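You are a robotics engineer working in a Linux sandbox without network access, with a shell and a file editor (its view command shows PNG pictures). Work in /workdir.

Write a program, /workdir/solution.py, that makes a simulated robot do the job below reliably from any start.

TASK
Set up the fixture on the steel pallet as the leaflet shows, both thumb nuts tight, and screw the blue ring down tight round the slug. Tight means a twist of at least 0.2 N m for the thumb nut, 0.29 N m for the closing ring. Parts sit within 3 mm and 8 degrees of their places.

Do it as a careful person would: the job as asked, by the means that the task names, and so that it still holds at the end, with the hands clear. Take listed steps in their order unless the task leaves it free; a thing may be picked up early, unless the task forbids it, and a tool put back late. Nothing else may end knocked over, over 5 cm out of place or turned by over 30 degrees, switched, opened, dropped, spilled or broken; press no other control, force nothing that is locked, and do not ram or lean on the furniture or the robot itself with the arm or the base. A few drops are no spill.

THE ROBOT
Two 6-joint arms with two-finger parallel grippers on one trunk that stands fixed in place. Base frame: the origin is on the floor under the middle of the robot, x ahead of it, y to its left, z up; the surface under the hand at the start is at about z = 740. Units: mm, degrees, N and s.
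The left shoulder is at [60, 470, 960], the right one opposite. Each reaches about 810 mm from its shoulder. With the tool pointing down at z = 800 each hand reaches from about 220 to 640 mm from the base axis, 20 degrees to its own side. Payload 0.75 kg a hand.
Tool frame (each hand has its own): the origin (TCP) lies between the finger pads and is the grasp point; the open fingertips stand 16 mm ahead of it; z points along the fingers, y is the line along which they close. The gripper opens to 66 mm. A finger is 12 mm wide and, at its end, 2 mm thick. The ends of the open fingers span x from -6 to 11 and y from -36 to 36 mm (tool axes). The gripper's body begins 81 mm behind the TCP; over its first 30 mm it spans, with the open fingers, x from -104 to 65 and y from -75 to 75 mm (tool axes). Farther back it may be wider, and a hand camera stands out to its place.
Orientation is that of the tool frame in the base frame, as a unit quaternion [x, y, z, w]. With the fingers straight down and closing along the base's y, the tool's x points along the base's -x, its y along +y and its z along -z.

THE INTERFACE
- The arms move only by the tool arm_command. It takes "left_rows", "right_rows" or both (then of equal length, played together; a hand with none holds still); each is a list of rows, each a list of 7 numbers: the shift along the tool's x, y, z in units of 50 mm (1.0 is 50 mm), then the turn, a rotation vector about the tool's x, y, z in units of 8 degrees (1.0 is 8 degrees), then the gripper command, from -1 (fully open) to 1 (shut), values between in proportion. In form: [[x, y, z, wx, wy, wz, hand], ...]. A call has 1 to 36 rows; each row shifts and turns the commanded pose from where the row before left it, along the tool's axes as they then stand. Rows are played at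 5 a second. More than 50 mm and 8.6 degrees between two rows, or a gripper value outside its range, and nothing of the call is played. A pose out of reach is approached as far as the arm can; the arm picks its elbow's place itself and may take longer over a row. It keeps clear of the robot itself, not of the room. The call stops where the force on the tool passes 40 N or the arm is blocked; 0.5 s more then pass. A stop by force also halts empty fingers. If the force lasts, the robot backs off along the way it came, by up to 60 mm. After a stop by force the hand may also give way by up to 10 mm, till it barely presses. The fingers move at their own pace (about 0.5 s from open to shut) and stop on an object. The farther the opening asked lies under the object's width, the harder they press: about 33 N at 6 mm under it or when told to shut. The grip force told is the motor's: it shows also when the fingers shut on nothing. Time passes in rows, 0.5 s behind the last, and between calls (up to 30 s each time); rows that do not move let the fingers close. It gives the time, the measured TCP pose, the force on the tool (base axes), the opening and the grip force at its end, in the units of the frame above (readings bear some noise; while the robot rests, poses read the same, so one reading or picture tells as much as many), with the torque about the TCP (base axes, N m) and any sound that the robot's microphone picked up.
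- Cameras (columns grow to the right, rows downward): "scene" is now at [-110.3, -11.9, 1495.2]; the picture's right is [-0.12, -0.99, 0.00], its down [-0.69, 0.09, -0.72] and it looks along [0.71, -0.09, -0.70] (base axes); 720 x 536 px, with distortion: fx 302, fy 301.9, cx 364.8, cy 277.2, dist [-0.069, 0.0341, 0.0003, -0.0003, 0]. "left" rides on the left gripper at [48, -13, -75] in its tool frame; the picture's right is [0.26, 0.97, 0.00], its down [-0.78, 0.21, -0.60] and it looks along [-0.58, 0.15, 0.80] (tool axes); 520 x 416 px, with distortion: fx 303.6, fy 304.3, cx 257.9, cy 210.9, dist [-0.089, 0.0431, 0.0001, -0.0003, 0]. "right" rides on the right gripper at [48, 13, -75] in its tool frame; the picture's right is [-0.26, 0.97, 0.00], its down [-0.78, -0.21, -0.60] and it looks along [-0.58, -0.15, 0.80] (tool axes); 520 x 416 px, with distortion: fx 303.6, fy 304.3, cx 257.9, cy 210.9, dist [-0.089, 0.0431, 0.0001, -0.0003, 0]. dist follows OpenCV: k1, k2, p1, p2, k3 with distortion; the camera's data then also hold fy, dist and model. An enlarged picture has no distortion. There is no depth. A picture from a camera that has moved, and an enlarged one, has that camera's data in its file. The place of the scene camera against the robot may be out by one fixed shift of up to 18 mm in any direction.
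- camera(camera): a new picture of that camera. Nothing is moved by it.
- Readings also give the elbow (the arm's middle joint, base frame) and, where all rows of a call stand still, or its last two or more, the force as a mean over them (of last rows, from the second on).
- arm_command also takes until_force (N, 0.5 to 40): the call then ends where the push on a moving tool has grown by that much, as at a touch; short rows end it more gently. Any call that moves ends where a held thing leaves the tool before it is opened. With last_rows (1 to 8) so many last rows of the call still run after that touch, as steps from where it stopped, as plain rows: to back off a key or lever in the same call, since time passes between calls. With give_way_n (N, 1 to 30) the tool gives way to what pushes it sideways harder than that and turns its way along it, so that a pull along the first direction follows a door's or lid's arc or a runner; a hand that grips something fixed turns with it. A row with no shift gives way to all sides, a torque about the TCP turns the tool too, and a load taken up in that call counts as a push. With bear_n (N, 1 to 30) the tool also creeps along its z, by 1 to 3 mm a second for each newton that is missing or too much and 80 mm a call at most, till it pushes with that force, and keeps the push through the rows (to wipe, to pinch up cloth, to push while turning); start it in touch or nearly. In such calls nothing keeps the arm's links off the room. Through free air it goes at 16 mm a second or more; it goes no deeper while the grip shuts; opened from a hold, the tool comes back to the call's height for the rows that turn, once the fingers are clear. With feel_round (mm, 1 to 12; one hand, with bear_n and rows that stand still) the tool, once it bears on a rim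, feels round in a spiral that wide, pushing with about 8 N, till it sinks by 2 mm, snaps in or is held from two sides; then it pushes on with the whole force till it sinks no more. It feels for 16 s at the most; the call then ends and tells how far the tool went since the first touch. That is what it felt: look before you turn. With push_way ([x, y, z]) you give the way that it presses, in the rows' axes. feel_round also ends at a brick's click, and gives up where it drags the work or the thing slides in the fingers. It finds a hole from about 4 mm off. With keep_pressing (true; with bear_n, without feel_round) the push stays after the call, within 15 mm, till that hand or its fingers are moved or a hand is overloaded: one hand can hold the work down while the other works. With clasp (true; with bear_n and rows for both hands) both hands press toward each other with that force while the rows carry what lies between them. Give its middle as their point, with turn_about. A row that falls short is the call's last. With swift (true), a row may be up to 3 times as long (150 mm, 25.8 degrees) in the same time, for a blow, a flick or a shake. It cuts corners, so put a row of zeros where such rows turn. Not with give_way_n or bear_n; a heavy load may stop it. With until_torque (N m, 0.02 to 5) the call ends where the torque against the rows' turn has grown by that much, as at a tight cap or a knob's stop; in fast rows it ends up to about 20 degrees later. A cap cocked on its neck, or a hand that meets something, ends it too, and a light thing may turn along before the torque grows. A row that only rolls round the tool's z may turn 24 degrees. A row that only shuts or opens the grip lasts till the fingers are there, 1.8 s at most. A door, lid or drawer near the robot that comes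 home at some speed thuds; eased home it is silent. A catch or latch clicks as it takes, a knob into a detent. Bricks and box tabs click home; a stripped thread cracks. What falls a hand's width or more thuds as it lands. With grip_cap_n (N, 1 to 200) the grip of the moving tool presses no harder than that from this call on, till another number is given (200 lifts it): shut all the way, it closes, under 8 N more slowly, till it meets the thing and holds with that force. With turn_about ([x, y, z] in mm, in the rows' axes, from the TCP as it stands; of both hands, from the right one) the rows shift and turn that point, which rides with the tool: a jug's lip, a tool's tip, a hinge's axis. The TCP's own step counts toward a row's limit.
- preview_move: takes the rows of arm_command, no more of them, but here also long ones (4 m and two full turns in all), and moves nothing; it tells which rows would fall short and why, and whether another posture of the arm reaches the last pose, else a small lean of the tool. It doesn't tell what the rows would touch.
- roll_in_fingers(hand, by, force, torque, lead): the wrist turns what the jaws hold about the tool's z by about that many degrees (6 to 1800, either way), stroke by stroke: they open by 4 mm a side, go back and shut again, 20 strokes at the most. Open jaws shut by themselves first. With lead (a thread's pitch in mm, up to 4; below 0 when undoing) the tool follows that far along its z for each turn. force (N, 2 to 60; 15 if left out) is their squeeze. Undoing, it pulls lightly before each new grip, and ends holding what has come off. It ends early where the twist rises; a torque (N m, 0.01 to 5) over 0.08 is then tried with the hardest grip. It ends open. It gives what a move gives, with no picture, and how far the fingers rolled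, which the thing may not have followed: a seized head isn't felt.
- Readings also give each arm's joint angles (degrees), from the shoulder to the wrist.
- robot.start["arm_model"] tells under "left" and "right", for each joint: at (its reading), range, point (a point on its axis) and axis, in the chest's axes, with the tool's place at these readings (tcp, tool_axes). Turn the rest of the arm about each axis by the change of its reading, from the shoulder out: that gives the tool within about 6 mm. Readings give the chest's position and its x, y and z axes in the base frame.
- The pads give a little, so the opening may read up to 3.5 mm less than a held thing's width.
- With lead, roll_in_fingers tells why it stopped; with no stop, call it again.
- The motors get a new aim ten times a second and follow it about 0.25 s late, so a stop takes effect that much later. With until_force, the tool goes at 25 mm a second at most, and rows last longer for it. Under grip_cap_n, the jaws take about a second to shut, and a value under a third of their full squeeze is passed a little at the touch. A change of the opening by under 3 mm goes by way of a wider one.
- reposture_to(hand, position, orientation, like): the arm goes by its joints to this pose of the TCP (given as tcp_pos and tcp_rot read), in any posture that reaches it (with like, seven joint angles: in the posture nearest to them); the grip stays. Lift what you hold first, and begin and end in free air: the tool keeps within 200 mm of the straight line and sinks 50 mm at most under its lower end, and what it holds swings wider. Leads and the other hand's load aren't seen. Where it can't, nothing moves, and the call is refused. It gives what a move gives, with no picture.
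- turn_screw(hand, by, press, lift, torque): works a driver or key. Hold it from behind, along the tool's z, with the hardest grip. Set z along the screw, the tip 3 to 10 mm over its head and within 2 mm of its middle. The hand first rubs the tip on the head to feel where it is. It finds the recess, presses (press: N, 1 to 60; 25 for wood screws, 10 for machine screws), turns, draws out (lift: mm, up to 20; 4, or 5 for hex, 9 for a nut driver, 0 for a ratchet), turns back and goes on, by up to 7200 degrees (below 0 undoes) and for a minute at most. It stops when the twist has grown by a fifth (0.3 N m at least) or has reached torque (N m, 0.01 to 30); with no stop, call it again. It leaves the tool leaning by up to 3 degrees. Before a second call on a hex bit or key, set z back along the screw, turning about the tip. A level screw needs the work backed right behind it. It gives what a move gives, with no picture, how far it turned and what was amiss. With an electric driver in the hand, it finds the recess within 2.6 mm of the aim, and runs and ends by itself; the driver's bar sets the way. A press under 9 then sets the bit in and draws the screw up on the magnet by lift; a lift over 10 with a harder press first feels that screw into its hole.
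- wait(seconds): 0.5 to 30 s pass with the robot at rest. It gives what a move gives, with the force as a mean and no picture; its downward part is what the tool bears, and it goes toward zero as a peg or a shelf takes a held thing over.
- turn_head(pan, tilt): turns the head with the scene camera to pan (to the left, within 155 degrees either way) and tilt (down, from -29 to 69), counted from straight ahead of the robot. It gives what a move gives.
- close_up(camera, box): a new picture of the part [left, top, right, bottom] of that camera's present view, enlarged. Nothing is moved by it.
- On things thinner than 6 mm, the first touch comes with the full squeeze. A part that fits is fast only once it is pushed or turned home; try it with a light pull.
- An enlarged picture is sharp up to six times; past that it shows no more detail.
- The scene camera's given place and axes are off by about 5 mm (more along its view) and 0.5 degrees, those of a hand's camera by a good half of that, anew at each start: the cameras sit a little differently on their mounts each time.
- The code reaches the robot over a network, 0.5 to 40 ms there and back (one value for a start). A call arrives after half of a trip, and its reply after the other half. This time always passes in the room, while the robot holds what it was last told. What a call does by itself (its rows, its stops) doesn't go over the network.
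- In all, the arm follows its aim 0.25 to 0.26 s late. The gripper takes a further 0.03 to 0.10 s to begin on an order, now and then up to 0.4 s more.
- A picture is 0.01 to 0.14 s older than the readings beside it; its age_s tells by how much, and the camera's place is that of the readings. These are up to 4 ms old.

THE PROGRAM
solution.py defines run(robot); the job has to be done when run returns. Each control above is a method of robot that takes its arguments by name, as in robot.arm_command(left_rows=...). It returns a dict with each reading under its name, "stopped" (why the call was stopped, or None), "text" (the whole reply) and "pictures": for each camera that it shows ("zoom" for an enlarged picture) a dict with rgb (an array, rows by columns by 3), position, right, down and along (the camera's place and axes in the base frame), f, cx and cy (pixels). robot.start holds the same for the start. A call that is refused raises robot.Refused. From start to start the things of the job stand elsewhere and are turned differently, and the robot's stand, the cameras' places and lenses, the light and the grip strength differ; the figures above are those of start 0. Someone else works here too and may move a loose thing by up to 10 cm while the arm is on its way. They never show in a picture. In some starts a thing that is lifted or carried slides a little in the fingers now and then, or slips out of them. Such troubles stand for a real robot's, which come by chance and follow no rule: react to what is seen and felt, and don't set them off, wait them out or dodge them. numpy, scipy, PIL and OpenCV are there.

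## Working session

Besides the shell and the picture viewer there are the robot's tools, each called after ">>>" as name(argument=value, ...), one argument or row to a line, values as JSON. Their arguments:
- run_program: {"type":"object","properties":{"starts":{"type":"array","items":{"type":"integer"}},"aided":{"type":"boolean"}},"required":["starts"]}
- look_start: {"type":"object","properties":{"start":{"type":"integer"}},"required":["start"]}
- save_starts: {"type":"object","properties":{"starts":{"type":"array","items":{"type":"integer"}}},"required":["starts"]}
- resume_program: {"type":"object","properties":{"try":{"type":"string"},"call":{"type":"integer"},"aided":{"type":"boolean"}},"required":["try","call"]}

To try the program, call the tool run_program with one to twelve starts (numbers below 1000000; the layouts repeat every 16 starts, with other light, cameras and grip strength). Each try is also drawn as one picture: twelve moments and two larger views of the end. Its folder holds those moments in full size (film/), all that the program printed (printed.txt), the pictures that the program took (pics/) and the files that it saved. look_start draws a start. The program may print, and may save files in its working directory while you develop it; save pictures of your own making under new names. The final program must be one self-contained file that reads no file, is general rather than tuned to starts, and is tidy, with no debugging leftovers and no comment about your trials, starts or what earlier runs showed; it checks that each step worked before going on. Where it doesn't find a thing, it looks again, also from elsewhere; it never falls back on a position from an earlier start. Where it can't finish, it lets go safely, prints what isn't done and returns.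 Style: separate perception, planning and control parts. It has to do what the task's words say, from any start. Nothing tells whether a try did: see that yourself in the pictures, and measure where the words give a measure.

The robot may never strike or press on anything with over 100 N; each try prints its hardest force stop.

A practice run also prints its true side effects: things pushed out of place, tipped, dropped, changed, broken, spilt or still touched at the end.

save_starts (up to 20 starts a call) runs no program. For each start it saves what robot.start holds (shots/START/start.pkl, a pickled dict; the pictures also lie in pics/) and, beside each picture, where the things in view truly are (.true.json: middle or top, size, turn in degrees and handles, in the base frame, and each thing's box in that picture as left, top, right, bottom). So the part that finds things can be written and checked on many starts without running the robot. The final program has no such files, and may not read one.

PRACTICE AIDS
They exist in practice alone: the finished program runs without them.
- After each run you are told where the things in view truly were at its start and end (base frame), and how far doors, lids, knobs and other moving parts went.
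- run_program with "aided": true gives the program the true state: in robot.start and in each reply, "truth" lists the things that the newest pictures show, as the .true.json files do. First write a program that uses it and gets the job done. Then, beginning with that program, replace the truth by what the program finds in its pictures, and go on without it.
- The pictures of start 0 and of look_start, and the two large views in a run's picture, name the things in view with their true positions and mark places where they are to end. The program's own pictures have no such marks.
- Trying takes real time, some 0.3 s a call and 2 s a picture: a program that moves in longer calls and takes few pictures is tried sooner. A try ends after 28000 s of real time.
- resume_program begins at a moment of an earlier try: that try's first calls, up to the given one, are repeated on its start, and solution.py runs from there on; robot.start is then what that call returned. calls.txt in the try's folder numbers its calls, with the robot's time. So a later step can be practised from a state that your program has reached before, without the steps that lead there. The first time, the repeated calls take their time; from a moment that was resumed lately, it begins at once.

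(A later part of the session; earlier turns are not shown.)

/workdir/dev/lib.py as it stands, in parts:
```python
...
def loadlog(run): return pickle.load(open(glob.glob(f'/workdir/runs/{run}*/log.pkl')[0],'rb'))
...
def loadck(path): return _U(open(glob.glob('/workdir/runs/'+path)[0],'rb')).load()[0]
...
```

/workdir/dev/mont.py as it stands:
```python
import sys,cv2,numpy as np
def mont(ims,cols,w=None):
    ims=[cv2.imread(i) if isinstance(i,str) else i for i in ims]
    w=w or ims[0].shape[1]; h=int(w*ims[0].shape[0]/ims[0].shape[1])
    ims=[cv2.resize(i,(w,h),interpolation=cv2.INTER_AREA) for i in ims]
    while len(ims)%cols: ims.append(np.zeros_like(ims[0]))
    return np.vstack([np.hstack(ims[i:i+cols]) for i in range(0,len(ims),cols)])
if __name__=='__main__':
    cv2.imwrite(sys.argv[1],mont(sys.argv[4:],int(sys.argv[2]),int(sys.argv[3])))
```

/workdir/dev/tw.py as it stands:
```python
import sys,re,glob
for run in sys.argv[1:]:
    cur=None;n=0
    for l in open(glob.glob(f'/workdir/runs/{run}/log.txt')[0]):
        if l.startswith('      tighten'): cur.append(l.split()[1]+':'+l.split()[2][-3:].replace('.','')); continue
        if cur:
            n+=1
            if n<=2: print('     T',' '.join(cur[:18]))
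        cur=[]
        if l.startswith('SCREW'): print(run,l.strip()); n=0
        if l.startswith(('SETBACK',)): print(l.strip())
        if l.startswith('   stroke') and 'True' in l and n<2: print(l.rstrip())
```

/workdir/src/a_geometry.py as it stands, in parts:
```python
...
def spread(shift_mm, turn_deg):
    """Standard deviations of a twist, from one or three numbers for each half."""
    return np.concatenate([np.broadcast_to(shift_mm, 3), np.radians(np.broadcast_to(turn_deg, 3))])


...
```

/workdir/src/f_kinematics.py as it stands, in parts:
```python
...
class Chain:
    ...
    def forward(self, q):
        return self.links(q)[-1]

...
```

```bash
cd /workdir; python3 dev/tw.py '019_start14' '019_start1' '019_start10' '019_start2' | cut -c1-200; grep -h -E "BORNE|quick|strayed" runs/019_start{14,1,10,2}/log.txt | cut -c1-200; echo; grep -n -A60 "CHECKPOINT nut" runs/019_start2/log.txt | grep -v -E "stroke|tighten" | cut -c1-220 | tail -5;  sed -n '/BORNE/,$p' runs/019_start2/log.txt | cut -c1-230 | head -60
```

```text
SETBACK the chuck is not where it was
019_start14 SCREW a thumb nut right 0 300.0
   stroke 7 -46 [ 0.82 -1.41 19.21] [0.4 0.4 1.3] -0.28 True
     T 3.0:13 5.4:18 7.2:14 9.5:12 12.0:09 14.8:16 16.9:16 18.9:27 19.8:26 20.7:28 21.5:27 22.4:33 23.2:38 24.0:30 24.8:33 25.6:28 26.4:28 27.2:27
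019_start14 SCREW a thumb nut left 0 300.0
   stroke 7 -64 [-0.03  0.   20.22] [ 0.1  0.1 -0.8] -0.12 True
     T 3.0:24 4.2:25 5.2:30 6.0:27 6.9:25 7.9:26 8.9:25 9.9:21 11.4:21 12.9:20 14.5:22 15.9:11 18.5:10 21.2:13 23.6:00 26.6:14 28.9:20 30.5:23
019_start14 SCREW the ring left 0 300.0
   stroke 3 65 [ 0.54  2.37 22.43] [ 1.8 -0.4  1.1] -0.33 True
     T 3.0:54 3.8:60
019_start1 SCREW a thumb nut right 0 300.0
   stroke 7 -67 [ 0.22 -0.81 20.22] [-0.6  0.3 -0.1] -0.21 True
     T 3.0:32 3.8:32 4.6:32 5.4:33 6.2:31 7.0:29 7.8:34 8.6:34 9.4:31 10.2:32 11.0:25 12.1:28 12.9:28 13.7:33 14.5:20 16.1:27 16.9:23 18.2:22
019_start1 SCREW a thumb nut left 0 300.0
   stroke 7 -76 [-0.86 -0.41 20.5 ] [ 2.8 -4.   5. ] -0.19 True
     T 3.0:24 4.2:25 5.2:27 6.1:28 6.9:31 7.7:31 8.5:30 9.3:28 10.1:25 11.1:27 11.9:22 13.3:23 14.6:22 16.0:16 18.1:15 20.2:13 22.6:18 24.4:22
SETBACK the fingers did not close on the jaw as they should
019_start1 SCREW the ring left -15 130.0
   stroke 8 -12 [-1.27  2.11 19.65] [-1.2  1.2  1.7] -0.17 True
     T 3.0:50 3.8:31 5.7:31 7.6:43 8.4:57 9.2:59
019_start10 SCREW a thumb nut right 0 305.0
   stroke 7 -70 [-1.05  1.09 19.61] [-1.4 -0.5  1.2] -0.23 True
     T 3.0:25 4.1:25 5.1:23 6.4:22 7.8:25 8.8:13 11.2:19 12.9:17 14.9:04 17.9:09 20.7:05 23.7:16 25.8:27 26.6:25 27.7:28 28.5:34 29.3:30 30.1:32
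019_start10 SCREW a thumb nut left 0 300.0
   stroke 7 -82 [-1.02  0.21 19.14] [-5.8  6.  -0.1] -0.11 True
     T 3.0:11 5.6:13 8.0:05 11.0:01 14.0:05 17.0:13 19.4:17 21.3:19 23.1:21 24.6:25 25.6:23 26.9:25 27.9:26 28.9:29 29.7:27 30.5:27 31.4:29 32.2:32
019_start10 SCREW the ring left -15 120.0
   stroke 9 16 [ 1.27 -0.12 25.86] [ 4.8 -4.6  5.5] -0.31 True
     T 3.0:41 3.8:39 4.8:40 5.7:27 8.0:15 11.0:20 14.0:52 14.8:43 15.6:57 16.4:57
019_start2 SCREW a thumb nut right 0 300.0
   stroke 7 -73 [-0.78  0.83 19.42] [1.7 3.9 0.8] -0.34 True
     T 3.0:25 4.1:21 5.6:24 6.7:23 8.0:14 10.3:13 12.7:14 14.9:05 17.9:14 20.2:30 21.0:27 21.9:34 22.7:40 23.5:29 24.3:35 25.1:47
SETBACK the nut is not where it was
SETBACK no hand can take the nut
SETBACK no hand can take the nut
SETBACK the arm was stopped: a pose was out of reach
SETBACK the arm was stopped: a pose was out of reach
SETBACK no hand can take the nut
SETBACK no hand can take the nut
SETBACK no hand can take the nut
BORNE a thumb nut 0.31
BORNE a thumb nut 0.33
BORNE the ring 0.525
BORNE a thumb nut 0.32
BORNE a thumb nut 0.31
BORNE the ring 0.5349999999999999
BORNE a thumb nut 0.325
BORNE a thumb nut 0.305
BORNE the ring 0.5249999999999999
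BORNE a thumb nut 0.365

100-SETBACK no hand can take the nut
101-SURVEY3 c282 5s pallet0.91 holder0.95 jaw0.83 jaw0.75 ring0.67 slug0.81 nut0.64![-3 -2  0]t45/44 missing []
102-SETBACK no hand can take the nut
103-SURVEY4 c288 4s pallet0.91 holder0.95 jaw0.83 jaw0.75 ring0.67 slug0.81 nut0.64![-3 -2  0]t45/44 missing []
104-PLAN nut right cost 7.05 lean 48 depth 2 seat True [ 617.47 -309.13  751.62] [0.64 0.29 0.71] [448.32  12.2  806.  ] [-0.  0.  1.]
BORNE a thumb nut 0.365
PLAN nut left cost 1.83 lean -20 depth 4 seat True [504.49 252.2  752.39] [0.12 0.72 0.68] [448.55  12.13 806.  ] [-0.  0.  1.]
   look34 c268 t374 l d [ 0.4 -1.7  1.7 -0.2 -0.1 -0.1] q0.32 nut0.15![ 57 364 -62]t55/0 0.5s
SETBACK the nut is not where it was
SURVEY2 c276 8s pallet0.91 holder0.95 jaw0.83 jaw0.75 ring0.67 slug0.81 nut0.63![-3 -2  0]t44/44 missing []
SETBACK no hand can take the nut
SURVEY3 c282 5s pallet0.91 holder0.95 jaw0.83 jaw0.75 ring0.67 slug0.81 nut0.64![-3 -2  0]t45/44 missing []
SETBACK no hand can take the nut
SURVEY4 c288 4s pallet0.91 holder0.95 jaw0.83 jaw0.75 ring0.67 slug0.81 nut0.64![-3 -2  0]t45/44 missing []
PLAN nut right cost 7.05 lean 48 depth 2 seat True [ 617.47 -309.13  751.62] [0.64 0.29 0.71] [448.32  12.2  806.  ] [-0.  0.  1.]
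   look35 c291 t412 r d [-6.2 -1.5 -5.3 -0.2  0.9  0.5] q0.74 nut0.78 0.6s
SETBACK the arm was stopped: a pose was out of reach
SURVEY5 c300 5s pallet0.91 holder0.95 jaw0.75 slug0.81 ring0.67 jaw0.84 nut0.64![-3 -2  0]t45/44 missing []
PLAN nut right cost 8.85 lean 48 depth 2 seat True [ 617.47 -309.14  751.63] [0.64 0.29 0.71] [448.32  12.19 806.  ] [-0.  0.  1.]
   look36 c303 t437 r d [-0.8 -0.  -1.2 -0.1  0.2 -0. ] q0.74 nut0.78 0.6s
SETBACK the arm was stopped: a pose was out of reach
SURVEY6 c312 2s pallet0.91 holder0.95 jaw0.75 slug0.81![-1  0 -1]t86/90 nut0.64 ring0.67 jaw0.83 missing []
SETBACK no hand can take the nut
SURVEY7 c318 4s pallet0.91 holder0.95 jaw0.75 slug0.81![-1  0 -1]t86/90 ring0.67 jaw0.83 nut0.63![-3 -2  0]t45/44 missing []
SETBACK no hand can take the nut
SURVEY8 c324 5s pallet0.91 holder0.95 jaw0.75 slug0.81![-1  0 -1]t86/90 ring0.67 jaw0.83 nut0.64![-3 -2  0]t45/44 missing []
SETBACK no hand can take the nut
```

```bash
cd /workdir; head -3 runs/019_start2/log.txt | cut -c1-300; grep -n "CALL 29\|CALL 30" runs/019_start2/log.txt | cut -c1-600;  python3 dev/looks.py 019_start2 34 35; cat dev/looks.py; cat dev/lib.py | head -80
```

```text
SURVEY1 c18 12s pallet0.91 holder0.95 riser0.93 chuck0.81 ring0.69 slug0.82 jaw0.83 jaw0.75 nut0.78 nut0.60![-115  560    2]t71/46 pin0.83 pin0.81 missing []
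CHECKPOINT pin 18
PLAN pin right cost 0.05 lean 0 depth 7 seat True [344.87 -22.82 778.  ] [-0.  0.  1.] [447.91 -87.58 764.  ] [-0.  0.  1.]
import sys,cv2,glob,numpy as np
d=glob.glob(f'/workdir/runs/{sys.argv[1]}*')[0]
ims=[cv2.imread(f'{d}/look{int(n):03d}.jpg') for n in sys.argv[2:]]
w=max(i.shape[1] for i in ims)
cv2.imwrite('/workdir/v/a.png',np.vstack([np.pad(i,((0,0),(0,w-i.shape[1]),(0,0))) for i in ims]))
import glob,sys,pickle,json,time
sys.path.insert(0,'/workdir/dev')
for _f in sorted(glob.glob('/workdir/src/[a-z]_*.py')):
    exec(compile(open(_f).read(),_f,'exec'))
from mont import mont
np.set_printoptions(precision=2,suppress=True,linewidth=170)
def undist(p):
    if 'dist' not in p: return p
    K=np.array([[p['f'],0,p['cx']],[0,p['fy'],p['cy']],[0,0,1]]); K2=K.copy(); K2[1,1]=p['f']
    return dict(p,rgb=cv2.undistort(p['rgb'],K,np.array(p['dist']),None,K2))
def draw(view,bodies,others=None,k=1,img=None,col=None):
    im=cv2.resize(view.rgb[...,::-1],None,fx=k,fy=k,interpolation=cv2.INTER_CUBIC) if img is None else img
    for b in bodies:
        t=Trace(view,b,bodies if others is None else others)
        if not len(t): continue
        t.match(0.3,1.2)
        for p,s,o in zip(t.pixels,t.strength,t.offsets):
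            cv2.circle(im,tuple(int(x) for x in ((p+.5)*k-.5)*16),16,col or ((0,255,0) if s>0.25 else (0,0,255)),-1,cv2.LINE_AA,4)
    return im
def loadlog(run): return pickle.load(open(glob.glob(f'/workdir/runs/{run}*/log.pkl')[0],'rb'))
def readpose(r,h): return frame(Rotation.from_quat(r[h+'_tcp_rot']).as_matrix(),r[h+'_tcp_pos'])
def truth(s):
    th={}
    for c in ['scene','left','right']:
        for t in json.load(open(f'/workdir/shots/{s%16}/pics/000_{c}.true.json'))['things']: th[(t['name'],tuple(t['centre']))]=t
    return list(th.values())
def survey_views(s):
    L=pickle.load(open(glob.glob(f'/workdir/runs/00[56]_start{s}/log.pkl')[0],'rb'))
    return [View(r['pictures']['zoom']) for n,k,r in L if n=='close_up']

def dtw(t): return np.r_[t[:3], np.degrees(t[3:])]
def say(*a): print(*a)
class _Obj: pass
class _U(pickle.Unpickler):
    def persistent_load(s,p):
        if p[0]=='link': o=_Obj(); o.reading=json.loads(p[1]); return o
        return globals()[p[1]] if p[0]=='class' else SHAPES[p[1]]
def loadck(path): return _U(open(glob.glob('/workdir/runs/'+path)[0],'rb')).load()[0]
def mkview(v,pose):
    R=pose[:3,:3].T; return View(dict(rgb=cv2.imdecode(v[0],1),f=v[1],cx=v[2][0],cy=v[2][1],right=R[0],down=R[1],along=R[2],position=pose[:3,3]))
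def loadlook(run,n):
    import io
    d=pickle.load(open(glob.glob(f'/workdir/runs/{run}*/look{n:03d}.pkl')[0],'rb'))
    w=World(None); w.bodies,arm,w.scene_pose=_U(io.BytesIO(d['snap'])).load()
    w.pallet,w.board=w.bodies[:2]
    views=[mkview(v,arm.pose@arm.mount) for v in d['views'][:d['n']]]; over=[mkview(v,w.scene_pose) for v in d['views'][d['n']:]]
    return w,arm,views,over,d
def show(s,path='/workdir/v/a.png'):
    ims=[draw(v,s.things+s.gripper[:2]+[s.arm.load]*bool(s.arm.load),s.others) for v in s.views+s.overhead]
    im=np.hstack([cv2.resize(i,(int(i.shape[1]*417/i.shape[0]),417),interpolation=cv2.INTER_AREA) for i in ims])
    if path: cv2.imwrite(path,im)
    return im
```

View /workdir/v/a.png

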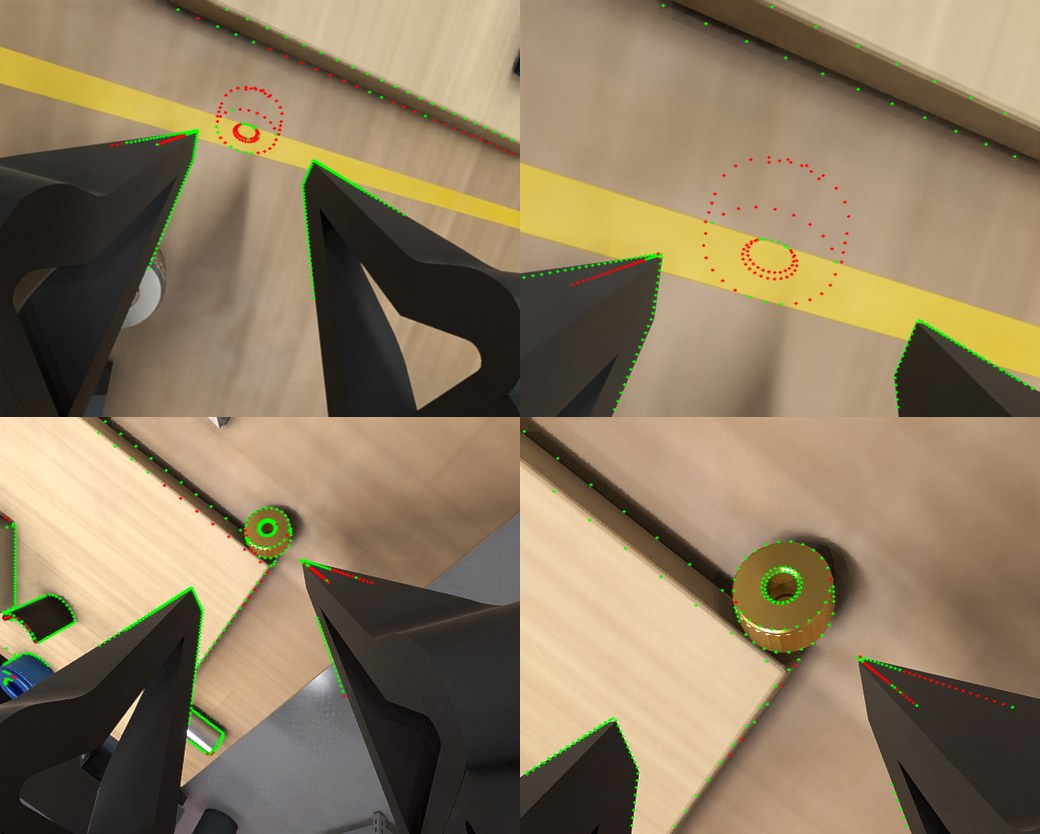

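View /workdir/runs/019_start2/survey1.jpg

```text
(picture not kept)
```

```bash
cd /workdir; python3 - <<'E'
import sys; sys.path.insert(0,'dev')
from lib import *
d=loadlog('019_start2')
for i,(n,kw,r) in enumerate(d['rec']):
    if 'out of reach' in r['text']:
        print(i,n,len(kw.get('right_rows',[])), r['right_joint angles'], r['right_tcp_pos']); print('   ',[l for l in r['text'].split('\n') if not l.startswith(('left_','right_','chest','head','truth'))])
        print('   prev',d['rec'][i-1][2]['right_joint angles'])
for m in d['moves'][-30:]:
    if m[0]=='right' and m[2][:,2].min()<22: print(m[1], m[2][:,2], m[3])
j=loadck('019_start2/ck_nut_*.pkl'); a=j.link.arms[1]; print(a.chain.lengths,a.chain.zeros,a.calibration.state)
E
```

```text
169 arm_command 15 [8.4, 67.4, 0.0, 29.6, 17.4, 87.5, 142.9] [627.7, -326.0, 793.6]
    ['t: 414.5', 'right hand out of reach, approached as far as the arm can: row 3 (row 3: joint 2 at its end (1 is at the shoulder); short by 11.0 mm and 1.0 degrees)', "right joints allow a turn about the tool's z of: [30.0, -310.0]"]
   prev [8.4, 65.1, 0.0, 24.7, 17.0, 91.4, 143.3]
173 arm_command 15 [8.6, 67.0, 0.0, 29.4, 17.4, 87.3, 143.3] [630.0, -323.0, 798.5]
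    ['t: 439.1', 'right hand out of reach, approached as far as the arm can: row 3 (row 3: joint 2 at its end (1 is at the shoulder); short by 12.0 mm and 1.0 degrees)', "right joints allow a turn about the tool's z of: [30.0, -310.0]"]
   prev [8.5, 64.8, 0.0, 24.2, 17.2, 91.2, 143.7]
[  0.42  -6.28 102.26  -2.42  80.98   0.99] [100.41  96.29  92.18  88.06  83.94  79.83  75.71  71.6   67.48  63.36  59.25  55.13  51.02  46.9   42.78  38.67  34.55  30.44  26.32  22.2   18.09  15.82  15.    15.  ] [  8.39  76.31  13.46  17.01  91.39 143.3 ]
[  8.39  76.31  13.46  17.01  91.39 143.3 ] [15.   15.   15.   15.   15.   15.   15.   15.   15.   16.08 16.61 16.79] [  8.39  78.62  18.41  17.37  87.55 142.92]
[  8.39  78.62  18.41  17.37  87.55 142.92] [18.55 18.75 18.82 18.75 18.54 18.37 18.29] [  7.72  78.03  20.59  17.61  90.63 143.21]
[  7.72  78.03  20.59  17.61  90.63 143.21] [ 19.07  20.82  24.7   28.59  32.47  36.35  40.24  44.12  48.01  51.89  55.77  59.66  63.54  67.43  71.31  75.19  79.08  82.96  86.85  90.73  94.61  98.5  100.63 101.41] [  1.11  -6.76 101.17  -3.57  80.88   2.03]
[  1.11  -6.76 101.17  -3.57  80.88   2.03] [99.34 95.27 91.21 87.14 83.08 79.02 74.95 70.89 66.82 62.76 58.69 54.63 50.56 46.5  42.44 38.37 34.31 30.24 26.18 22.11 18.05 15.81 15.   15.  ] [  8.47  76.03  12.96  17.21  91.19 143.71]
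[  8.47  76.03  12.96  17.21  91.19 143.71] [15.   15.   15.   15.   15.   15.   15.   15.   15.85 16.88 17.37 17.55] [  8.63  78.24  18.18  17.41  87.31 143.32]
[  8.63  78.24  18.18  17.41  87.31 143.32] [18.34 18.57 18.67 18.63 18.45 18.29 18.22] [  7.94  78.52  20.07  17.5   90.61 143.92]
[  7.94  78.52  20.07  17.5   90.61 143.92] [ 18.72  20.48  24.37  28.26  32.16  36.05  39.95  43.84  47.74  51.63  55.52  59.42  63.31  67.21  71.1   75.    78.89  82.78  86.68  90.57  94.47  98.36 100.5  101.28] [  1.28  -7.76 101.29  -3.5   80.72   2.53]
(305.87528504277685, 300.0238157213524, 199.8079327754531) [  0.    11.23 -11.23   0.     0.     0.  ] [-1.5  -0.13  0.3   3.82  2.15 -1.82  0.   -0.05  0.04  0.03  0.24  0.    4.91 -1.47  2.19  1.02  0.41  0.02 -0.   -0.01 -0.  ]
```

```bash
cd /workdir; python3 - <<'E'
import sys; sys.path.insert(0,'dev')
from lib import *
s=pickle.load(open('shots/0/start.pkl','rb'))
for side in ('left','right'):
    m=s['arm_model'][side]; print(side,m['range'],m['at'])
import glob
mx=[]
for f in glob.glob('runs/01[2-9]*/log.pkl'):
    d=pickle.load(open(f,'rb'))
    if isinstance(d,dict):
        a=np.array([r[s+'_joint angles'] for n,kw,r in d['rec'] for s in ('left','right')])
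        print(f,a.max(0),a.min(0))
E
cat dev/t21.py
```

```text
left [[-175.0, 175.0], [-104.0, 70.0], [0.0, 0.0], [2.0, 178.0], [-175.0, 175.0], [-105.0, 126.0], [-175.0, 175.0]] [53.22, 23.55, 0.0, 63.17, 0.06, 93.98, 53.09]
right [[-175.0, 175.0], [-104.0, 70.0], [0.0, 0.0], [2.0, 178.0], [-175.0, 175.0], [-105.0, 126.0], [-175.0, 175.0]] [41.94, 12.61, 0.0, 81.54, 0.06, 86.47, 41.77]
from lib import *
class Fake:
    def __init__(s,st): s.start=st
def mk(s):
    st=pickle.load(open(f'/workdir/shots/{s}/start.pkl','rb'))
    job=Job(Fake(st)); w=job.world
    pose,bs=pickle.load(open(f'/tmp/world{s}.pkl','rb')); w.bodies=[Body(k,p) for k,p in bs]; w.pallet,w.board=w.bodies[:2]
    v=stitch(survey_views(s),1500); v.pose=pose
    for b in w.bodies:
        if b.kind in w.KIT: w.put(b,1.5)
    w.terrain=Terrain(Finder(v,w.board),w.bodies); job.groups=make_seats(w.pallet)
    return job
if __name__=='__main__':
  for s in map(int,sys.argv[1:]):
    job=mk(s); w=job.world; P=job.handler.planner; out=[]; t0=time.time()
    for seats in job.groups:
        for it in range(8):
            empty=[x for x in seats if not x.part]
            if not empty: break
            plan,part=min(((P.transfer(p,empty),p) for p in job.loose(seats[0].kind)),key=lambda e:e[0].cost)
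            if plan.arm is None: out.append(f'{part.kind}:NONE{part.middle.round()}'); [setattr(x,'part',1) for x in empty]; break
            ln=lambda p: angle_between((p@plan.grasp.pose)[:3,2],-Z)
            out.append(f'{part.kind}:{plan.arm.side[0]}{plan.cost:.1f}({ln(plan.start):.0f},{ln(plan.end):.0f})'+('>' if plan.seat is None else ''))
            part.pose=plan.end if plan.seat else settled(part,plan.end)
            if plan.end[2,2]<.999: out[-1]+=f't{angle_between(plan.end[:3,2],Z):.0f}'
            if plan.seat is not None:
                x=plan.seat; x.part=part; part.loose=False
                if x.twist:
                    a,g,ps=P.strokes(part); out.append(f'[{a.side[0]}{g.lean}/{len(ps)*5}]' if a else '[NOSTROKE]')
    print(s,f'{time.time()-t0:.0f}s',' '.join(out),flush=True)Traceback (most recent call last):
  File "<stdin>", line 11, in <module>
KeyError: 'left_joint angles'
```

```bash
cd /workdir; python3 - <<'E'
import sys; sys.path.insert(0,'dev')
from lib import *
d=loadlog('019_start2')
for m in d['moves'][-30:]:
    if m[0]=='right' and m[2][:,1].max()>77: print(m[1][1], m[2][-12:,1], m[3][1])
E
cat src/d_survey.py
```

```text
-6.277560416924709 [43.53 47.53 51.53 55.53 59.53 63.53 67.53 71.53 75.53 77.73 78.53 79.96] 76.31463131311527
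76.31463131311527 [76.04 77.11 78.18 79.26 80.34 80.93 81.15 81.42 82.02 82.1  82.17 82.2 ] 78.61638793244525
78.61638793244525 [78.19 77.28 76.44 75.67 74.97 74.62 74.5 ] 78.02526557097623
-6.756246088292519 [43.04 47.04 51.03 55.03 59.03 63.03 67.03 71.03 75.03 77.23 78.03 79.45] 76.02721285799446
76.02721285799446 [75.53 76.66 77.8  78.94 80.08 80.71 80.94 81.21 81.4  81.5  81.59 81.63] 78.23805485783215
78.23805485783215 [77.8  76.88 76.03 75.25 74.53 74.17 74.04] 78.51684353921671


def stitch(views, f):
    """One picture from several that were taken from the same place."""
    corners = np.vstack([(np.array([(4, 4), view.size - 5]) - view.centre) / view.f * f for view in views])
    low, high = corners.min(0), corners.max(0)
    grid = np.stack(np.meshgrid(*(np.arange(a, b) for a, b in zip(low, high))), -1)
    total, weights = np.zeros(grid.shape[:2] + (3,), np.float32), np.zeros(grid.shape[:2], np.float32)
    for view in views:
        pixels = grid / f * view.f + view.centre
        weight = np.minimum(pixels, view.size - 1 - pixels).min(-1).clip(0, 12).astype(np.float32)
        colours = view.sample(cv2.GaussianBlur(view.rgb, (0, 0), 0.4 * view.f / f), pixels).astype(np.float32)
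        shared = (weight > 0) & (weights > 0)
        if shared.any():
            colours *= np.median((total[shared] / weights[shared, None] + 1) / (colours[shared] + 1))
        total += colours * weight[..., None]
        weights += weight
    right, down, along = views[0].pose[:3, :3].T
    return View(dict(rgb=(total / weights.clip(1e-3)[..., None]).clip(0, 255).astype(np.uint8), f=f,
                     cx=-low[0], cy=-low[1], right=right, down=down, along=along, position=views[0].eye))


def blur(image, size):
    """A wide Gaussian blur, worked out on a smaller copy."""
    step = max(1.0, size / 3)
    small = cv2.resize(image, None, fx=1 / step, fy=1 / step, interpolation=cv2.INTER_AREA)
    return cv2.resize(cv2.GaussianBlur(small, (0, 0), size / step), image.shape[::-1], interpolation=cv2.INTER_CUBIC)


def colour_maps(view, wood):
    """How well each pixel has each colour of the kit, given the colour of the wood in that light."""
    rgb = np.log((cv2.GaussianBlur(view.rgb, (0, 0), 0.8).astype(np.float32) + 4) / (wood + 4).astype(np.float32))
    light, cool, red = rgb.mean(2), rgb[..., 2] - rgb[..., 0], rgb[..., 0] - rgb[..., 1]

    def ramp(values, zero, one):
        return ((values - zero) / (one - zero)).clip(0, 1)

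    return dict(blue=ramp(cool, 0.75, 1.1) * ramp(light, -2.4, -1.9),
                gold=ramp(cool, -0.3, -0.55) * ramp(light, -2.2, -1.7),
                black=ramp(light, -0.9, -1.3) * ramp(cool, 1.1, 0.8) * ramp(cool, -0.8, -0.5),
                steel=ramp(cool, 0.08, 0.2) * ramp(cool, 0.95, 0.7) * ramp(light, -1.3, -0.9) * ramp(red, 0.1, 0.04),
                paper=ramp(cool, 0.12, 0.25) * ramp(cool, 0.95, 0.7) * ramp(light, -0.05, 0.1),
                wood=ramp(np.abs(cool + 0.03), 0.3, 0.18) * ramp(light, -1.1, -0.8))


COLOUR = dict(pallet='steel', holder='blue', riser='gold', chuck='steel', ring='blue', slug='steel',
              jaw='black', nut='gold', pin='steel')
CLEAR_SCORE = dict(pallet=0.45, holder=0.7, riser=0.75, chuck=0.7, ring=0.66, slug=0.6, jaw=0.65, nut=0.7, pin=0.6)


def face_points(view, body, others):
    """Pixels of the body's skin that should show its own colour; bare metal shows it facing up."""
    skin = body.skin
    if COLOUR[body.kind] == 'steel':
        skin = skin[body.distance(skin + 2.5 * Z) > 2.2]
    skin = skin[::max(1, len(skin) // 120)]
    if len(skin) and body.kind not in ('jaw', 'ring'):
        skin = skin + 0.12 * (skin.mean(0) - skin)
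    for other in others:
        if other is not body and len(skin):
            skin = skin[~hidden(skin, view.eye, other)]
    return view.project(skin)[0]


def colour_share(view, colours, body, others):
    pixels = face_points(view, body, others)
    pixels = pixels[view.contains(pixels)]
    return float(view.sample(colours[COLOUR[body.kind]], pixels[None]).mean()) if len(pixels) > 2 else 0.0


def stances(kind, level):
    """Ways that a part may rest, as turns about its middle: the plain ones first, then the odd ones."""
    if kind in ROUND_KINDS:
        rod = kind in ('pin', 'slug')
        tilts = ((0,), (90,), (70,)) if rod else ((0,), (18, 34, 48, 180), (65, 90, 115, 135, 155))
        steps = {0: 1, 180: 1, 90: 18 if rod else 24}
        yaws = lambda tilt: np.linspace(0, 180 if rod and tilt == 90 else 360, steps.get(tilt, 16), endpoint=False)
        return [turn(Z, yaw) @ turn(Y, tilt) for tilt in tilts[level] for yaw in yaws(tilt)]
    if kind == 'jaw':
        tilts = ([turn(X, 0)], [turn(X, 90), turn(X, -90)],
                 [turn(X, 180)] + [turn(X, -90) @ turn(Z, roll) for roll in (-35, 35)])[level]
        return [turn(Z, yaw) @ tilt for tilt in tilts for yaw in range(0, 360, 15)]
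    tilts = ([turn(X, 0)], [turn(axis, sign * angle) for axis, angle in ((Y, 12), (X, 22)) for sign in (-1, 1)],
             [turn(X, 90), turn(X, -90), turn(X, 38), turn(X, -38), turn(X, 160), turn(X, -160)])[level]
    return [turn(Z, yaw) @ tilt for tilt in tilts for yaw in range(0, 180, 5)]


def grounds_among(bodies):
    return [body for body in bodies if body.shape.deck is not None and not body.loose]


def ground_levels(points, grounds):
    """The height of the bench or of the highest of the grounds under each point."""
    floor = np.full(len(points), BENCH_Z)
    for ground in grounds:
        local = carry(inverse(ground.pose), points)
        local[:, 2] = ground.shape.deck - 4
        inside = ground.shape.solids[0].distance(local) < -0.8
        floor = np.where(inside, np.maximum(floor, ground.pose[2, 3] + ground.shape.deck), floor)
    return floor


def rest_height(body, grounds):
    """How far a body is above where it would first touch the ground."""
    skin = body.skin
    return float((skin[:, 2] - ground_levels(skin, grounds)).min())


def rest_poses(body, eye, grounds):
    """The places along the line of sight where a body could rest: on a ground or beside it."""
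    way = unit(body.middle - eye)
    way = way / -way[2]
    start = shift(way * (body.skin[:, 2].min() - BENCH_Z)) @ body.pose
    lifts = np.arange(0.0, 46.0, 2.0)
    heights = np.array([rest_height(body.at(shift(-way * lift) @ start), grounds) for lift in lifts])
    free = heights > -1.5
    firsts = np.flatnonzero(free & ~np.r_[False, free[:-1]])
    poses = [shift(-way * (lifts[i] - heights[i] * (heights[i] < 2.5))) @ start for i in firsts]
    return poses or [body.pose]


def overlap(body, others):
    """How deep a body lies in any of the others."""
    skin = body.skin
    near = [other for other in others if other is not body
            and norm(other.middle - body.middle) < other.shape.radius + body.shape.radius]
    return max([0.0] + [-min(other.distance(skin).min(), body.distance(other.skin).min()) for other in near])


def cover(view, bodies):
    """A mask of the pixels that the bodies take up."""
    mask = np.zeros(view.rgb.shape[:2], np.uint8)
    for body in bodies:
        for solid in body.shape.solids:
            skin = body.shape.skin[solid.distance(body.shape.skin) < 0.5]
            pixels = view.project(carry(body.pose, skin))[0].clip(-5000, 5000)
            cv2.fillConvexPoly(mask, cv2.convexHull(pixels.round().astype(np.int32)), 1)
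    return mask


class Finder:
    """Looks for parts in one view of the bench."""

    def __init__(self, view, board=None, refuted=()):
        self.view, self.board, self.refuted = view, board, refuted
        self.scale = view.f / norm(view.on_level(view.size / 2, BOARD_Z) - view.eye)
        self.colours = colour_maps(view, self.wood_colour())
        self.paper = self.printed_sheets()
        self.bench = self.bench_top()
        self.claimed = np.zeros(view.rgb.shape[:2], np.float32)

    def wood_colour(self):
        grid = np.stack(np.meshgrid(np.linspace(-1, 1, 40), np.linspace(-1, 1, 24)), -1).reshape(-1, 2)
        if self.board:
            pixels = self.view.project(carry(self.board.pose, np.c_[grid * (BOARD_SIZE / 2 - 15), 0 * grid[:, 0]]))[0]
        else:
            pixels = self.view.size / 2 * (1 + 0.6 * grid)
        return np.median(self.view.sample(self.view.rgb, pixels[None])[0], axis=0)

    def printed_sheets(self):
        """A mask of the leaflets, whose pictures look like parts."""
        sheets = np.zeros(self.view.rgb.shape[:2], np.uint8)
        white = cv2.morphologyEx((self.colours['paper'] > 0.5).astype(np.uint8), cv2.MORPH_CLOSE, np.ones((5, 5)))
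        for contour in cv2.findContours(white, cv2.RETR_EXTERNAL, cv2.CHAIN_APPROX_SIMPLE)[0]:
            if cv2.contourArea(contour) > (50 * self.scale) ** 2 and contour[:, 0, 1].min() < 0.06 * self.view.size[1]:
                cv2.fillConvexPoly(sheets, cv2.convexHull(contour), 1)
        return sheets

    def bench_top(self):
        """A mask of the bench, with all that stands on it."""
        wood = (np.maximum(self.colours['wood'], self.colours['gold']) > 0.5).astype(np.uint8)
        wood = cv2.morphologyEx(cv2.morphologyEx(wood, cv2.MORPH_OPEN, np.ones((3, 3))), cv2.MORPH_CLOSE, np.ones((7, 7)))
        contour = max(cv2.findContours(wood, cv2.RETR_EXTERNAL, cv2.CHAIN_APPROX_SIMPLE)[0], key=cv2.contourArea)
        return cv2.fillConvexPoly(np.zeros_like(wood), cv2.convexHull(contour), 1)

    def off_board(self, points):
        if not self.board:
            return np.zeros(len(points))
        return (np.abs(carry(inverse(self.board.pose), points)[:, :2]) - BOARD_SIZE / 2).max(1).clip(0)

    def spots(self, kind, known, count=5):
        """Points round which the part's colour gathers and no known thing accounts for it."""
        taken = cover(self.view, [body for body in known if body.kind != 'board'])
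        colour = self.colours[COLOUR[kind]] * cv2.erode(self.bench & ~(taken | self.paper), np.ones((5, 5)))
        size = dict(nut=7, jaw=11, ring=16, holder=16).get(kind, 24) * self.scale
        mass = blur(colour, size) - 0.8 * blur(colour, 2.5 * size)
        rows, columns = np.nonzero((mass >= cv2.dilate(mass, np.ones((int(2 * size) + 1,) * 2))) & (mass > 0.04))
        points = self.view.on_level(np.stack([columns, rows], 1), BOARD_Z + 10)
        return points[np.argsort(-mass[rows, columns] / (1 + (self.off_board(points) / 70) ** 2))][:count]

    def grid(self, step):
        """Points all over the bench near the board. Polished rods mirror the wood and make no spots."""
        half = BOARD_SIZE / 2 + 110
        xy = np.stack(np.meshgrid(*(np.arange(-h, h + step / 2, step) for h in half)), -1).reshape(-1, 2)
        points = carry(self.board.pose, np.c_[xy, np.full(len(xy), 10.0)])
        return points[self.view.contains(self.view.project(points)[0], 10)]

    def credit(self, body, known):
        """How believable a pose is by its colour and its place, from 0 to 1."""
        foot = self.view.project(body.middle * (1, 1, 0) + Z * body.skin[:, 2].min())[0][None, None]
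        if self.view.sample(self.paper, foot).any() or overlap(body, known) > 12:
            return 0.0
        colour = colour_share(self.view, self.colours, body, known)
        far = np.clip((self.off_board(body.middle[None])[0] - 45) / 40, 0, 1)
        pixels = Trace(self.view, body).pixels
        borrowed = self.view.sample(self.claimed, pixels[None]).mean() if len(pixels) else 0.0
        doubts = sum(other.kind == body.kind and norm(other.middle - body.middle) < 8
                     and abs(other.axis @ body.axis) > 0.97 for other in self.refuted)
        return min(1.0, 0.45 + 0.8 * colour) * (1 - 0.25 * far) * min(1.0, 1.15 - 0.7 * borrowed) * 0.8 ** doubts

    def guesses(self, kind, level, known):
        """Rough poses of a part, the likeliest first."""
        view, shape, rod = self.view, SHAPES[kind], kind in ('pin', 'slug')
        points, reach = (self.grid(90), 52) if rod else (self.spots(kind, known), 8 + 0.4 * shape.radius)
        result = []
        for point, stance in itertools.product(points, stances(kind, level)):
            body, way = Body(kind, shift(point) @ stance @ shift(-shape.middle)), unit(point - view.eye)
            body.pose = shift(way / way[2] * (BOARD_Z - 10 * (level > 0) - body.skin[:, 2].min())) @ body.pose
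            cell = 0.9 + shape.radius / 70
            for score, move in best_shifts(view, [body], [], reach, 5 if rod and not level else 2, cell):
                move = move - way * move[2] / way[2]
                result.append((score, body.at(shift(move) @ body.pose)))
        result = sorted(result, key=lambda entry: -entry[0])[:120]
        result = sorted([(score * self.credit(body, known), body) for score, body in result], key=lambda entry: -entry[0])
        chosen = []
        for score, body in result:
            if score and sum(norm(body.middle - other.middle) < 15 for other in chosen) < (6 if level else 2):
                chosen.append(body)
        return chosen[:12]

    def refine(self, rough, level, known):
        """Fits a rough pose, keeping the part on its ground; gives the best score and body."""
        view, best = self.view, (0.0, rough)
        grounds = grounds_among(known)
        tilt = 0.05 if level == 0 else 10
        for pose in rest_poses(rough, view.eye, grounds):
            body = rough.at(pose)
            for rounds in (WIDE[:3], FINE):
                fit([view], [body], [Freedom([body], body.middle, spread((6, 6, 0.1), (tilt, tilt, 8)))], known, rounds)
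                body.pose = min(rest_poses(body, view.eye, grounds), key=lambda p: gap(p, body.pose)[0])
            share, visible = agreement([view], body, known)
            score = share * visible / (0.75 + 0.25 * visible) * self.credit(body, known) * (overlap(body, known) < 3.5)
            best = max(best, (score - 0.03 * level, body), key=lambda entry: entry[0])
        return best

    def polish(self, best, level, known):
        """Tries the fit again from poses round the best one."""
        for axis, angle in itertools.product((X, Y, Z), (-1, 1)):
            body = best[1]
            rough = body.at(turn(body.pose[:3, :3] @ axis, angle * 250 / body.shape.radius, body.middle) @ body.pose)
            best = max(best, self.refine(rough, level, known), key=lambda entry: entry[0])
        return best

    def find_in(self, seat, known):
        """The likeliest pose of a part in the guide of a seat, with its score."""
        view, best = self.view, (0.0, None)
        for height in np.arange(0, seat.entry + 3, 4.0):
            body = Body(seat.kind, shift(height * Z) @ seat.pose)
            fit([view], [body], [Freedom([body], body.middle, spread((0.4, 0.4, 2.5), 1.0))], known)
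            colour = colour_share(view, self.colours, body, known)
            best = max(best, (agreement([view], body, known)[0] * min(1.0, 0.3 + colour), body), key=lambda entry: entry[0])
        return best

    def find(self, kind, known):
        """The likeliest pose of a part of this kind that is not among the known things, with its score."""
        best, sure = (0.0, None), CLEAR_SCORE[kind]
        self.claimed[:] = 0
        for body in known:
            for pixel in Trace(self.view, body, known).pixels:
                cv2.circle(self.claimed, tuple(pixel.round().astype(int)), round(1.5 * self.scale), 1.0, -1)
        for level in range(3):
            found = (0.0, None)
            for rough in self.guesses(kind, level, known):
                found = max(found, self.refine(rough, level, known), key=lambda entry: entry[0])
                if found[0] > sure + 0.06:
                    break
            if level and found[0] > max(0.3, best[0] - 0.15):
                found = self.polish(found, level, known)
            best = max(best, found, key=lambda entry: entry[0])
            if best[0] > sure:
                break
        return best


def locate_kit(view):
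    """Finds the pallet and the board, and corrects the view's pose by their known sizes."""
    finder, start, best = Finder(view), view.pose, (0.0,)
    for rough in finder.guesses('pallet', 0, [])[:4]:
        for climb in (0, 14, -14):
            view.pose = shift(Z * climb) @ start
            pixel = finder.view.project(shift(Z * climb)[:3, 3] + rough.middle)[0]
            middle = view.on_level(pixel, BOARD_Z + rough.shape.middle[2])
            pallet = rough.at(shift(middle - rough.middle) @ rough.pose)
            fit([view], [pallet], [Freedom([pallet], middle, spread((6, 6, 0.01), (0.01, 0.01, 5)))])
            board = Body('board', pallet.pose)
            move = best_shifts(view, [board], [pallet], 45, cell_mm=2.0)[0][1]
            board.pose = shift(view.on_level(view.project(board.pose[:3, 3] + move)[0], BOARD_Z) * (1, 1, 0)
                               - board.pose[:3, 3] * (1, 1, 0)) @ board.pose
            freedoms = [Freedom([body], body.middle, spread((15, 15, 0.01), (0.01, 0.01, 2))) for body in (pallet, board)]
            freedoms.append(Freedom([view], view.eye, spread((0.01, 0.01, 12), (0.4, 0.4, 0.01))))
            fit([view], [pallet, board], freedoms, [pallet], ((4, 4),) + WIDE)
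            score = min(agreement([view], body, [pallet])[0] for body in (pallet, board))
            best = max(best, (score, view.pose, pallet, board), key=lambda entry: entry[0])
        if best[0] > 0.65:
            break
    view.pose = best[1] if best[0] else start
    return best[2:] if best[0] > 0.45 else None


class Terrain:
    """How high unknown things beside the board may stand, judged by their outlines in one view."""

    CELL = 5.0

    def __init__(self, finder, known):
        view, colours = finder.view, finder.colours
        strange = (np.maximum(colours['wood'], colours['gold']) < 0.4) & (cv2.erode(finder.bench, np.ones((15, 15))) > 0)
        strange = (strange | (finder.paper > 0)) & (cv2.dilate(cover(view, known), np.ones((9, 9))) == 0)
        strange = cv2.morphologyEx(strange.astype(np.uint8), cv2.MORPH_OPEN, np.ones((3, 3)))
        gap_px = int(14 * finder.scale)
        strange = cv2.morphologyEx(strange, cv2.MORPH_CLOSE, np.ones((gap_px, 3)))
        self.corner = finder.board.middle[:2] - 480
        xy = self.corner + self.CELL * np.stack(np.meshgrid(np.arange(192), np.arange(192), indexing='ij'), -1)
        feet = view.project(np.dstack([xy, np.full(xy.shape[:2], BENCH_Z)]))[0]
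        rising = view.contains(feet)
        self.heights = np.zeros(xy.shape[:2], np.float32)
        for height in range(0, 280, 6):
            pixels = view.project(np.dstack([xy, np.full(xy.shape[:2], BENCH_Z + height)]))[0]
            rising &= view.sample(strange, pixels) > 0
            self.heights[rising] = height + 6
        tall = cv2.dilate(self.heights * (self.heights > 14), np.ones((3, 3)))
        inward = cv2.distanceTransform((tall > 0).astype(np.uint8), cv2.DIST_L2, 3) * self.CELL
        self.heights = BENCH_Z + np.minimum(tall, 10 + 3.5 * inward)

    def clearance(self, points):
        cells = ((points[:, :2] - self.corner) / self.CELL).round().astype(int).clip(0, 191)
        heights = self.heights[cells[:, 0], cells[:, 1]]
        return (points[:, 2] - heights) * np.where(heights > BENCH_Z, 0.6, 1.0)
```

```bash
cd /workdir; python3 - <<'E'
import sys; sys.path.insert(0,'dev')
from lib import *
d=loadlog('019_start2')
j=loadck('019_start2/ck_nut_*.pkl'); a=j.link.arms[1]
for m in d['moves'][-30:]:
    if m[0]=='right' and m[2][:,1].max()>77: print(m[2][-1], m[3], a.chain.forward(m[2][-1])[:3,3], a.chain.forward(m[3])[:3,3])
for i in range(167,171):
    n,kw,r=d['rec'][i]; print(i,n,len(kw.get('right_rows',[])),r['text'].replace('\n',' | ')[-700:]); 
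print(np.array(d['rec'][168][1]['right_rows'])[-8:,:6]*spread(50,8))
print(np.array(d['rec'][169][1]['right_rows'])[:,:6]*spread(50,8))
E
```

```text
[  8.48  79.96  15.    17.42  90.33 142.97] [  8.39  76.31  13.46  17.01  91.39 143.3 ] [ 627.28 -324.95  797.59] [ 638.25 -325.69  842.5 ]
[  9.46  82.2   16.79  18.92  84.88 143.4 ] [  8.39  78.62  18.41  17.37  87.55 142.92] [ 628.97 -309.74  765.89] [ 627.85 -325.97  793.55]
[  7.6   74.5   18.29  17.33  91.79 143.73] [  7.72  78.03  20.59  17.61  90.63 143.21] [ 625.96 -334.48  837.05] [ 611.94 -334.21  790.57]
[  8.54  79.45  15.    17.46  89.77 143.31] [  8.47  76.03  12.96  17.21  91.19 143.71] [ 630.43 -323.68  802.66] [ 640.8  -323.7   848.29]
[  9.64  81.63  17.55  18.42  84.32 143.98] [  8.63  78.24  18.18  17.41  87.31 143.32] [ 629.43 -309.6   767.34] [ 630.   -323.04  798.49]
[  7.84  74.04  18.22  17.36  91.47 144.1 ] [  7.94  78.52  20.07  17.5   90.61 143.92] [ 627.64 -331.62  841.95] [ 612.13 -332.34  787.98]
167 arm_command 0 ft_torque: [-0.02, 0.07, 0.0] | left_gripper_width: 39.2 | left_gripper_force: 0.1 | left_joint angles: [0.1, -16.0, 0.0, 111.5, 0.6, 86.1, -2.3] | left_elbow: [32.5, 468.1, 1264.0] | right_tcp_pos: [335.6, -476.3, 1033.4] | right_tcp_rot: [0.002, 0.999, -0.021, 0.027] | right_contact_force: [-0.1, -0.2, 1.3] | right_torque: [0.03, 0.08, 0.0] | right_gripper_width: 35.5 | right_gripper_force: 0.1 | right_joint angles: [0.4, -17.5, 0.0, 113.5, -2.4, 81.0, 1.0] | right_elbow: [28.5, -470.4, 1266.9] | left joints allow a turn about the tool's z of: [170.0, -170.0] | chest position: [0.0, -0.1, 960.0] | chest axes: [[1.0, 0.0, 0.0], [0.0, 1.0, 0.0], [0.0, 0.0, 1.0]] | head pan, tilt: [3.0, 52.0]
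168 arm_command 27 orque: [0.04, 0.0, -0.01] | left_gripper_width: 39.2 | left_gripper_force: 0.0 | left_joint angles: [0.1, -15.8, 0.0, 111.7, 0.5, 86.0, -2.3] | left_elbow: [32.5, 468.1, 1264.0] | right_tcp_pos: [638.2, -325.7, 842.5] | right_tcp_rot: [0.913, 0.381, 0.027, -0.146] | right_contact_force: [-30.0, -4.7, 5.2] | right_torque: [0.04, -0.13, -0.01] | right_gripper_width: 38.4 | right_gripper_force: 0.0 | right_joint angles: [8.4, 65.1, 0.0, 24.7, 17.0, 91.4, 143.3] | right_elbow: [353.3, -425.4, 1029.6] | right joints allow a turn about the tool's z of: [30.0, -310.0] | chest position: [0.0, -0.1, 960.0] | chest axes: [[1.0, 0.0, 0.0], [0.0, 1.0, 0.0], [0.0, 0.0, 1.0]] | head pan, tilt: [3.0, 52.0]
169 arm_command 15 lbow: [32.5, 468.1, 1264.0] | right_tcp_pos: [627.7, -326.0, 793.6] | right_tcp_rot: [0.916, 0.37, -0.001, -0.155] | right_contact_force: [-7.7, -1.9, 5.7] | right_torque: [-0.05, 0.12, 0.03] | right_gripper_width: 38.4 | right_gripper_force: 0.0 | right_joint angles: [8.4, 67.4, 0.0, 29.6, 17.4, 87.5, 142.9] | right_elbow: [355.6, -426.1, 1019.8] | right hand out of reach, approached as far as the arm can: row 3 (row 3: joint 2 at its end (1 is at the shoulder); short by 11.0 mm and 1.0 degrees) | right joints allow a turn about the tool's z of: [30.0, -310.0] | chest position: [0.0, -0.1, 960.0] | chest axes: [[1.0, 0.0, 0.0], [0.0, 1.0, 0.0], [0.0, 0.0, 1.0]] | head pan, tilt: [3.0, 52.0]
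170 arm_command 10 rque: [-0.02, 0.02, 0.01] | left_gripper_width: 39.2 | left_gripper_force: 0.1 | left_joint angles: [0.1, -15.8, 0.0, 111.7, 0.5, 86.0, -2.3] | left_elbow: [32.5, 468.1, 1264.0] | right_tcp_pos: [611.9, -334.2, 790.6] | right_tcp_rot: [0.916, 0.363, -0.039, -0.168] | right_contact_force: [1.4, -0.4, -0.8] | right_torque: [-0.02, -0.05, 0.01] | right_gripper_width: 38.4 | right_gripper_force: 0.1 | right_joint angles: [7.7, 66.8, 0.0, 31.8, 17.6, 90.6, 143.2] | right_elbow: [356.2, -429.3, 1023.5] | right joints allow a turn about the tool's z of: [30.0, -310.0] | chest position: [0.0, -0.1, 960.0] | chest axes: [[1.0, 0.0, 0.0], [0.0, 1.0, 0.0], [0.0, 0.0, 1.0]] | head pan, tilt: [3.0, 52.0]
[[  5.76   4.63  19.17   0.02   0.01   0.11]
 [  5.08   3.28  19.65   0.02   0.     0.11]
 [  2.44   1.29  10.98   0.01   0.     0.06]
 [  0.81   0.39   4.02   0.     0.     0.02]
 [  0.03   5.56  14.1   -0.     0.    -0.01]
 [  0.     0.     0.     0.     0.     0.  ]
 [  0.     0.     0.     0.     0.     0.  ]
 [  2.34  -1.43 -12.16  -0.01   0.01  -0.  ]]
[[  3.14  -1.9   -8.49  -0.01   0.02  -0.01]
 [-10.86   3.11  38.41   0.04  -0.04   0.03]
 [ -1.3    1.15  10.81   0.01  -0.     0.01]
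 [ -1.42   1.15  10.83   0.01  -0.     0.01]
 [ -1.54   1.15  10.83   0.01  -0.     0.01]
 [ -0.89   0.65   5.96   0.01  -0.     0.  ]
 [ -0.33   0.24   2.17   0.    -0.     0.  ]
 [  0.33  -0.03   3.07  -0.     0.    -0.  ]
 [  0.69  -0.09   6.84  -0.     0.    -0.  ]
 [ -0.08  -0.57   6.91  -0.    -0.    -0.01]
 [ -0.05  -0.32   3.8    0.    -0.    -0.  ]
 [ -0.02  -0.12   1.38   0.    -0.    -0.  ]
 [  0.     0.     0.     0.     0.     0.  ]
 [  0.     0.     0.     0.     0.     0.  ]
 [  5.64  -0.92 -15.38  -0.02   0.02  -0.01]]
```

```bash
cd /workdir; python3 - <<'E'
import sys; sys.path.insert(0,'dev')
from lib import *
import glob
R=[]
for f in glob.glob('runs/01[79]*/log.pkl'):
    d=pickle.load(open(f,'rb'))
    for m in d['moves']:
        if len(m[2])>2: R.append(np.r_[m[2][-1][1:3],(m[3]-m[2][-1])[1:3],m[2][:,1].max(),m[2][:,2].min()])
R=np.array(R); R=R[np.argsort(-R[:,0])]
print(R[:45])
E
```

```text
[[86.05 15.   -4.5   9.87 86.05 15.  ]
 [82.2  16.79 -3.58  1.61 82.2  15.  ]
 [81.72 23.33 -0.06 -0.05 81.72 23.33]
 [81.63 17.55 -3.39  0.64 81.63 15.  ]
 [79.96 15.   -3.64 -1.54 79.96 15.  ]
 [79.45 15.   -3.42 -2.04 79.45 15.  ]
 [75.61 34.13  0.25 -0.65 75.61 34.13]
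 [75.12 35.92  1.51  0.34 80.32 29.01]
 [75.05 19.08  0.58 -1.03 75.05 15.34]
 [74.79 43.41  0.14 -0.31 76.87 35.74]
 [74.75 24.86  0.37 -1.1  74.75 20.92]
 [74.5  18.29  3.53  2.3  78.19 18.29]
 [74.33 19.69 -0.62  0.37 75.11 15.79]
 [74.04 18.22  4.47  1.85 77.8  18.22]
 [73.91 21.18  0.03  0.   73.91 21.18]
 [73.85 15.    1.57 -0.44 73.85 15.  ]
 [73.43 22.03 -0.06  0.27 73.43 22.03]
 [72.91 32.82 -0.25  0.34 72.91 32.82]
 [72.89 35.23  0.18  0.46 74.25 27.03]
 [72.34 41.1   0.72 -0.7  72.34 41.1 ]
 [72.12 23.2   0.   -0.27 72.12 23.2 ]
 [72.04 24.12 -0.28  0.53 72.04 24.12]
 [71.93 24.63  0.63 -0.75 75.28 18.  ]
 [71.78 20.98 -0.16  0.08 71.78 19.26]
 [71.72 24.17 -0.01 -0.05 71.72 24.17]
 [71.71 21.81 -0.15  0.12 71.71 21.81]
 [71.71 23.61 -0.06 -0.61 71.71 23.61]
 [71.65 24.82 -0.31  0.6  71.65 24.82]
 [71.6  24.58  0.01  0.34 71.6  24.58]
 [71.54 41.48  0.26  0.15 71.54 28.83]
 [71.41 25.29 -0.41  0.73 71.41 25.29]
 [71.4  21.42  1.05 -1.16 71.4  21.37]
 [71.35 25.34 -0.    0.08 71.35 25.34]
 [71.35 22.78 -0.53  0.61 71.35 22.78]
 [71.32 48.87  0.25 -0.11 72.44 42.48]
 [71.3  41.8   1.62 -0.45 71.3  41.8 ]
 [71.29 25.47 -0.26  0.55 71.29 25.47]
 [71.14 25.45 -0.09  0.18 71.14 25.45]
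 [71.12 25.52  0.03  0.09 71.12 25.52]
 [71.1  22.66  0.11  0.01 71.1  22.66]
 [71.09 25.28 -0.01  0.13 71.09 25.28]
 [70.95 20.11 -0.04  0.42 71.5  20.11]
 [70.91 26.19 -0.02  0.12 70.91 26.19]
 [70.85 25.01 -0.03  0.43 70.85 25.01]
 [70.82 26.4  -0.18  0.45 70.82 26.4 ]]
```

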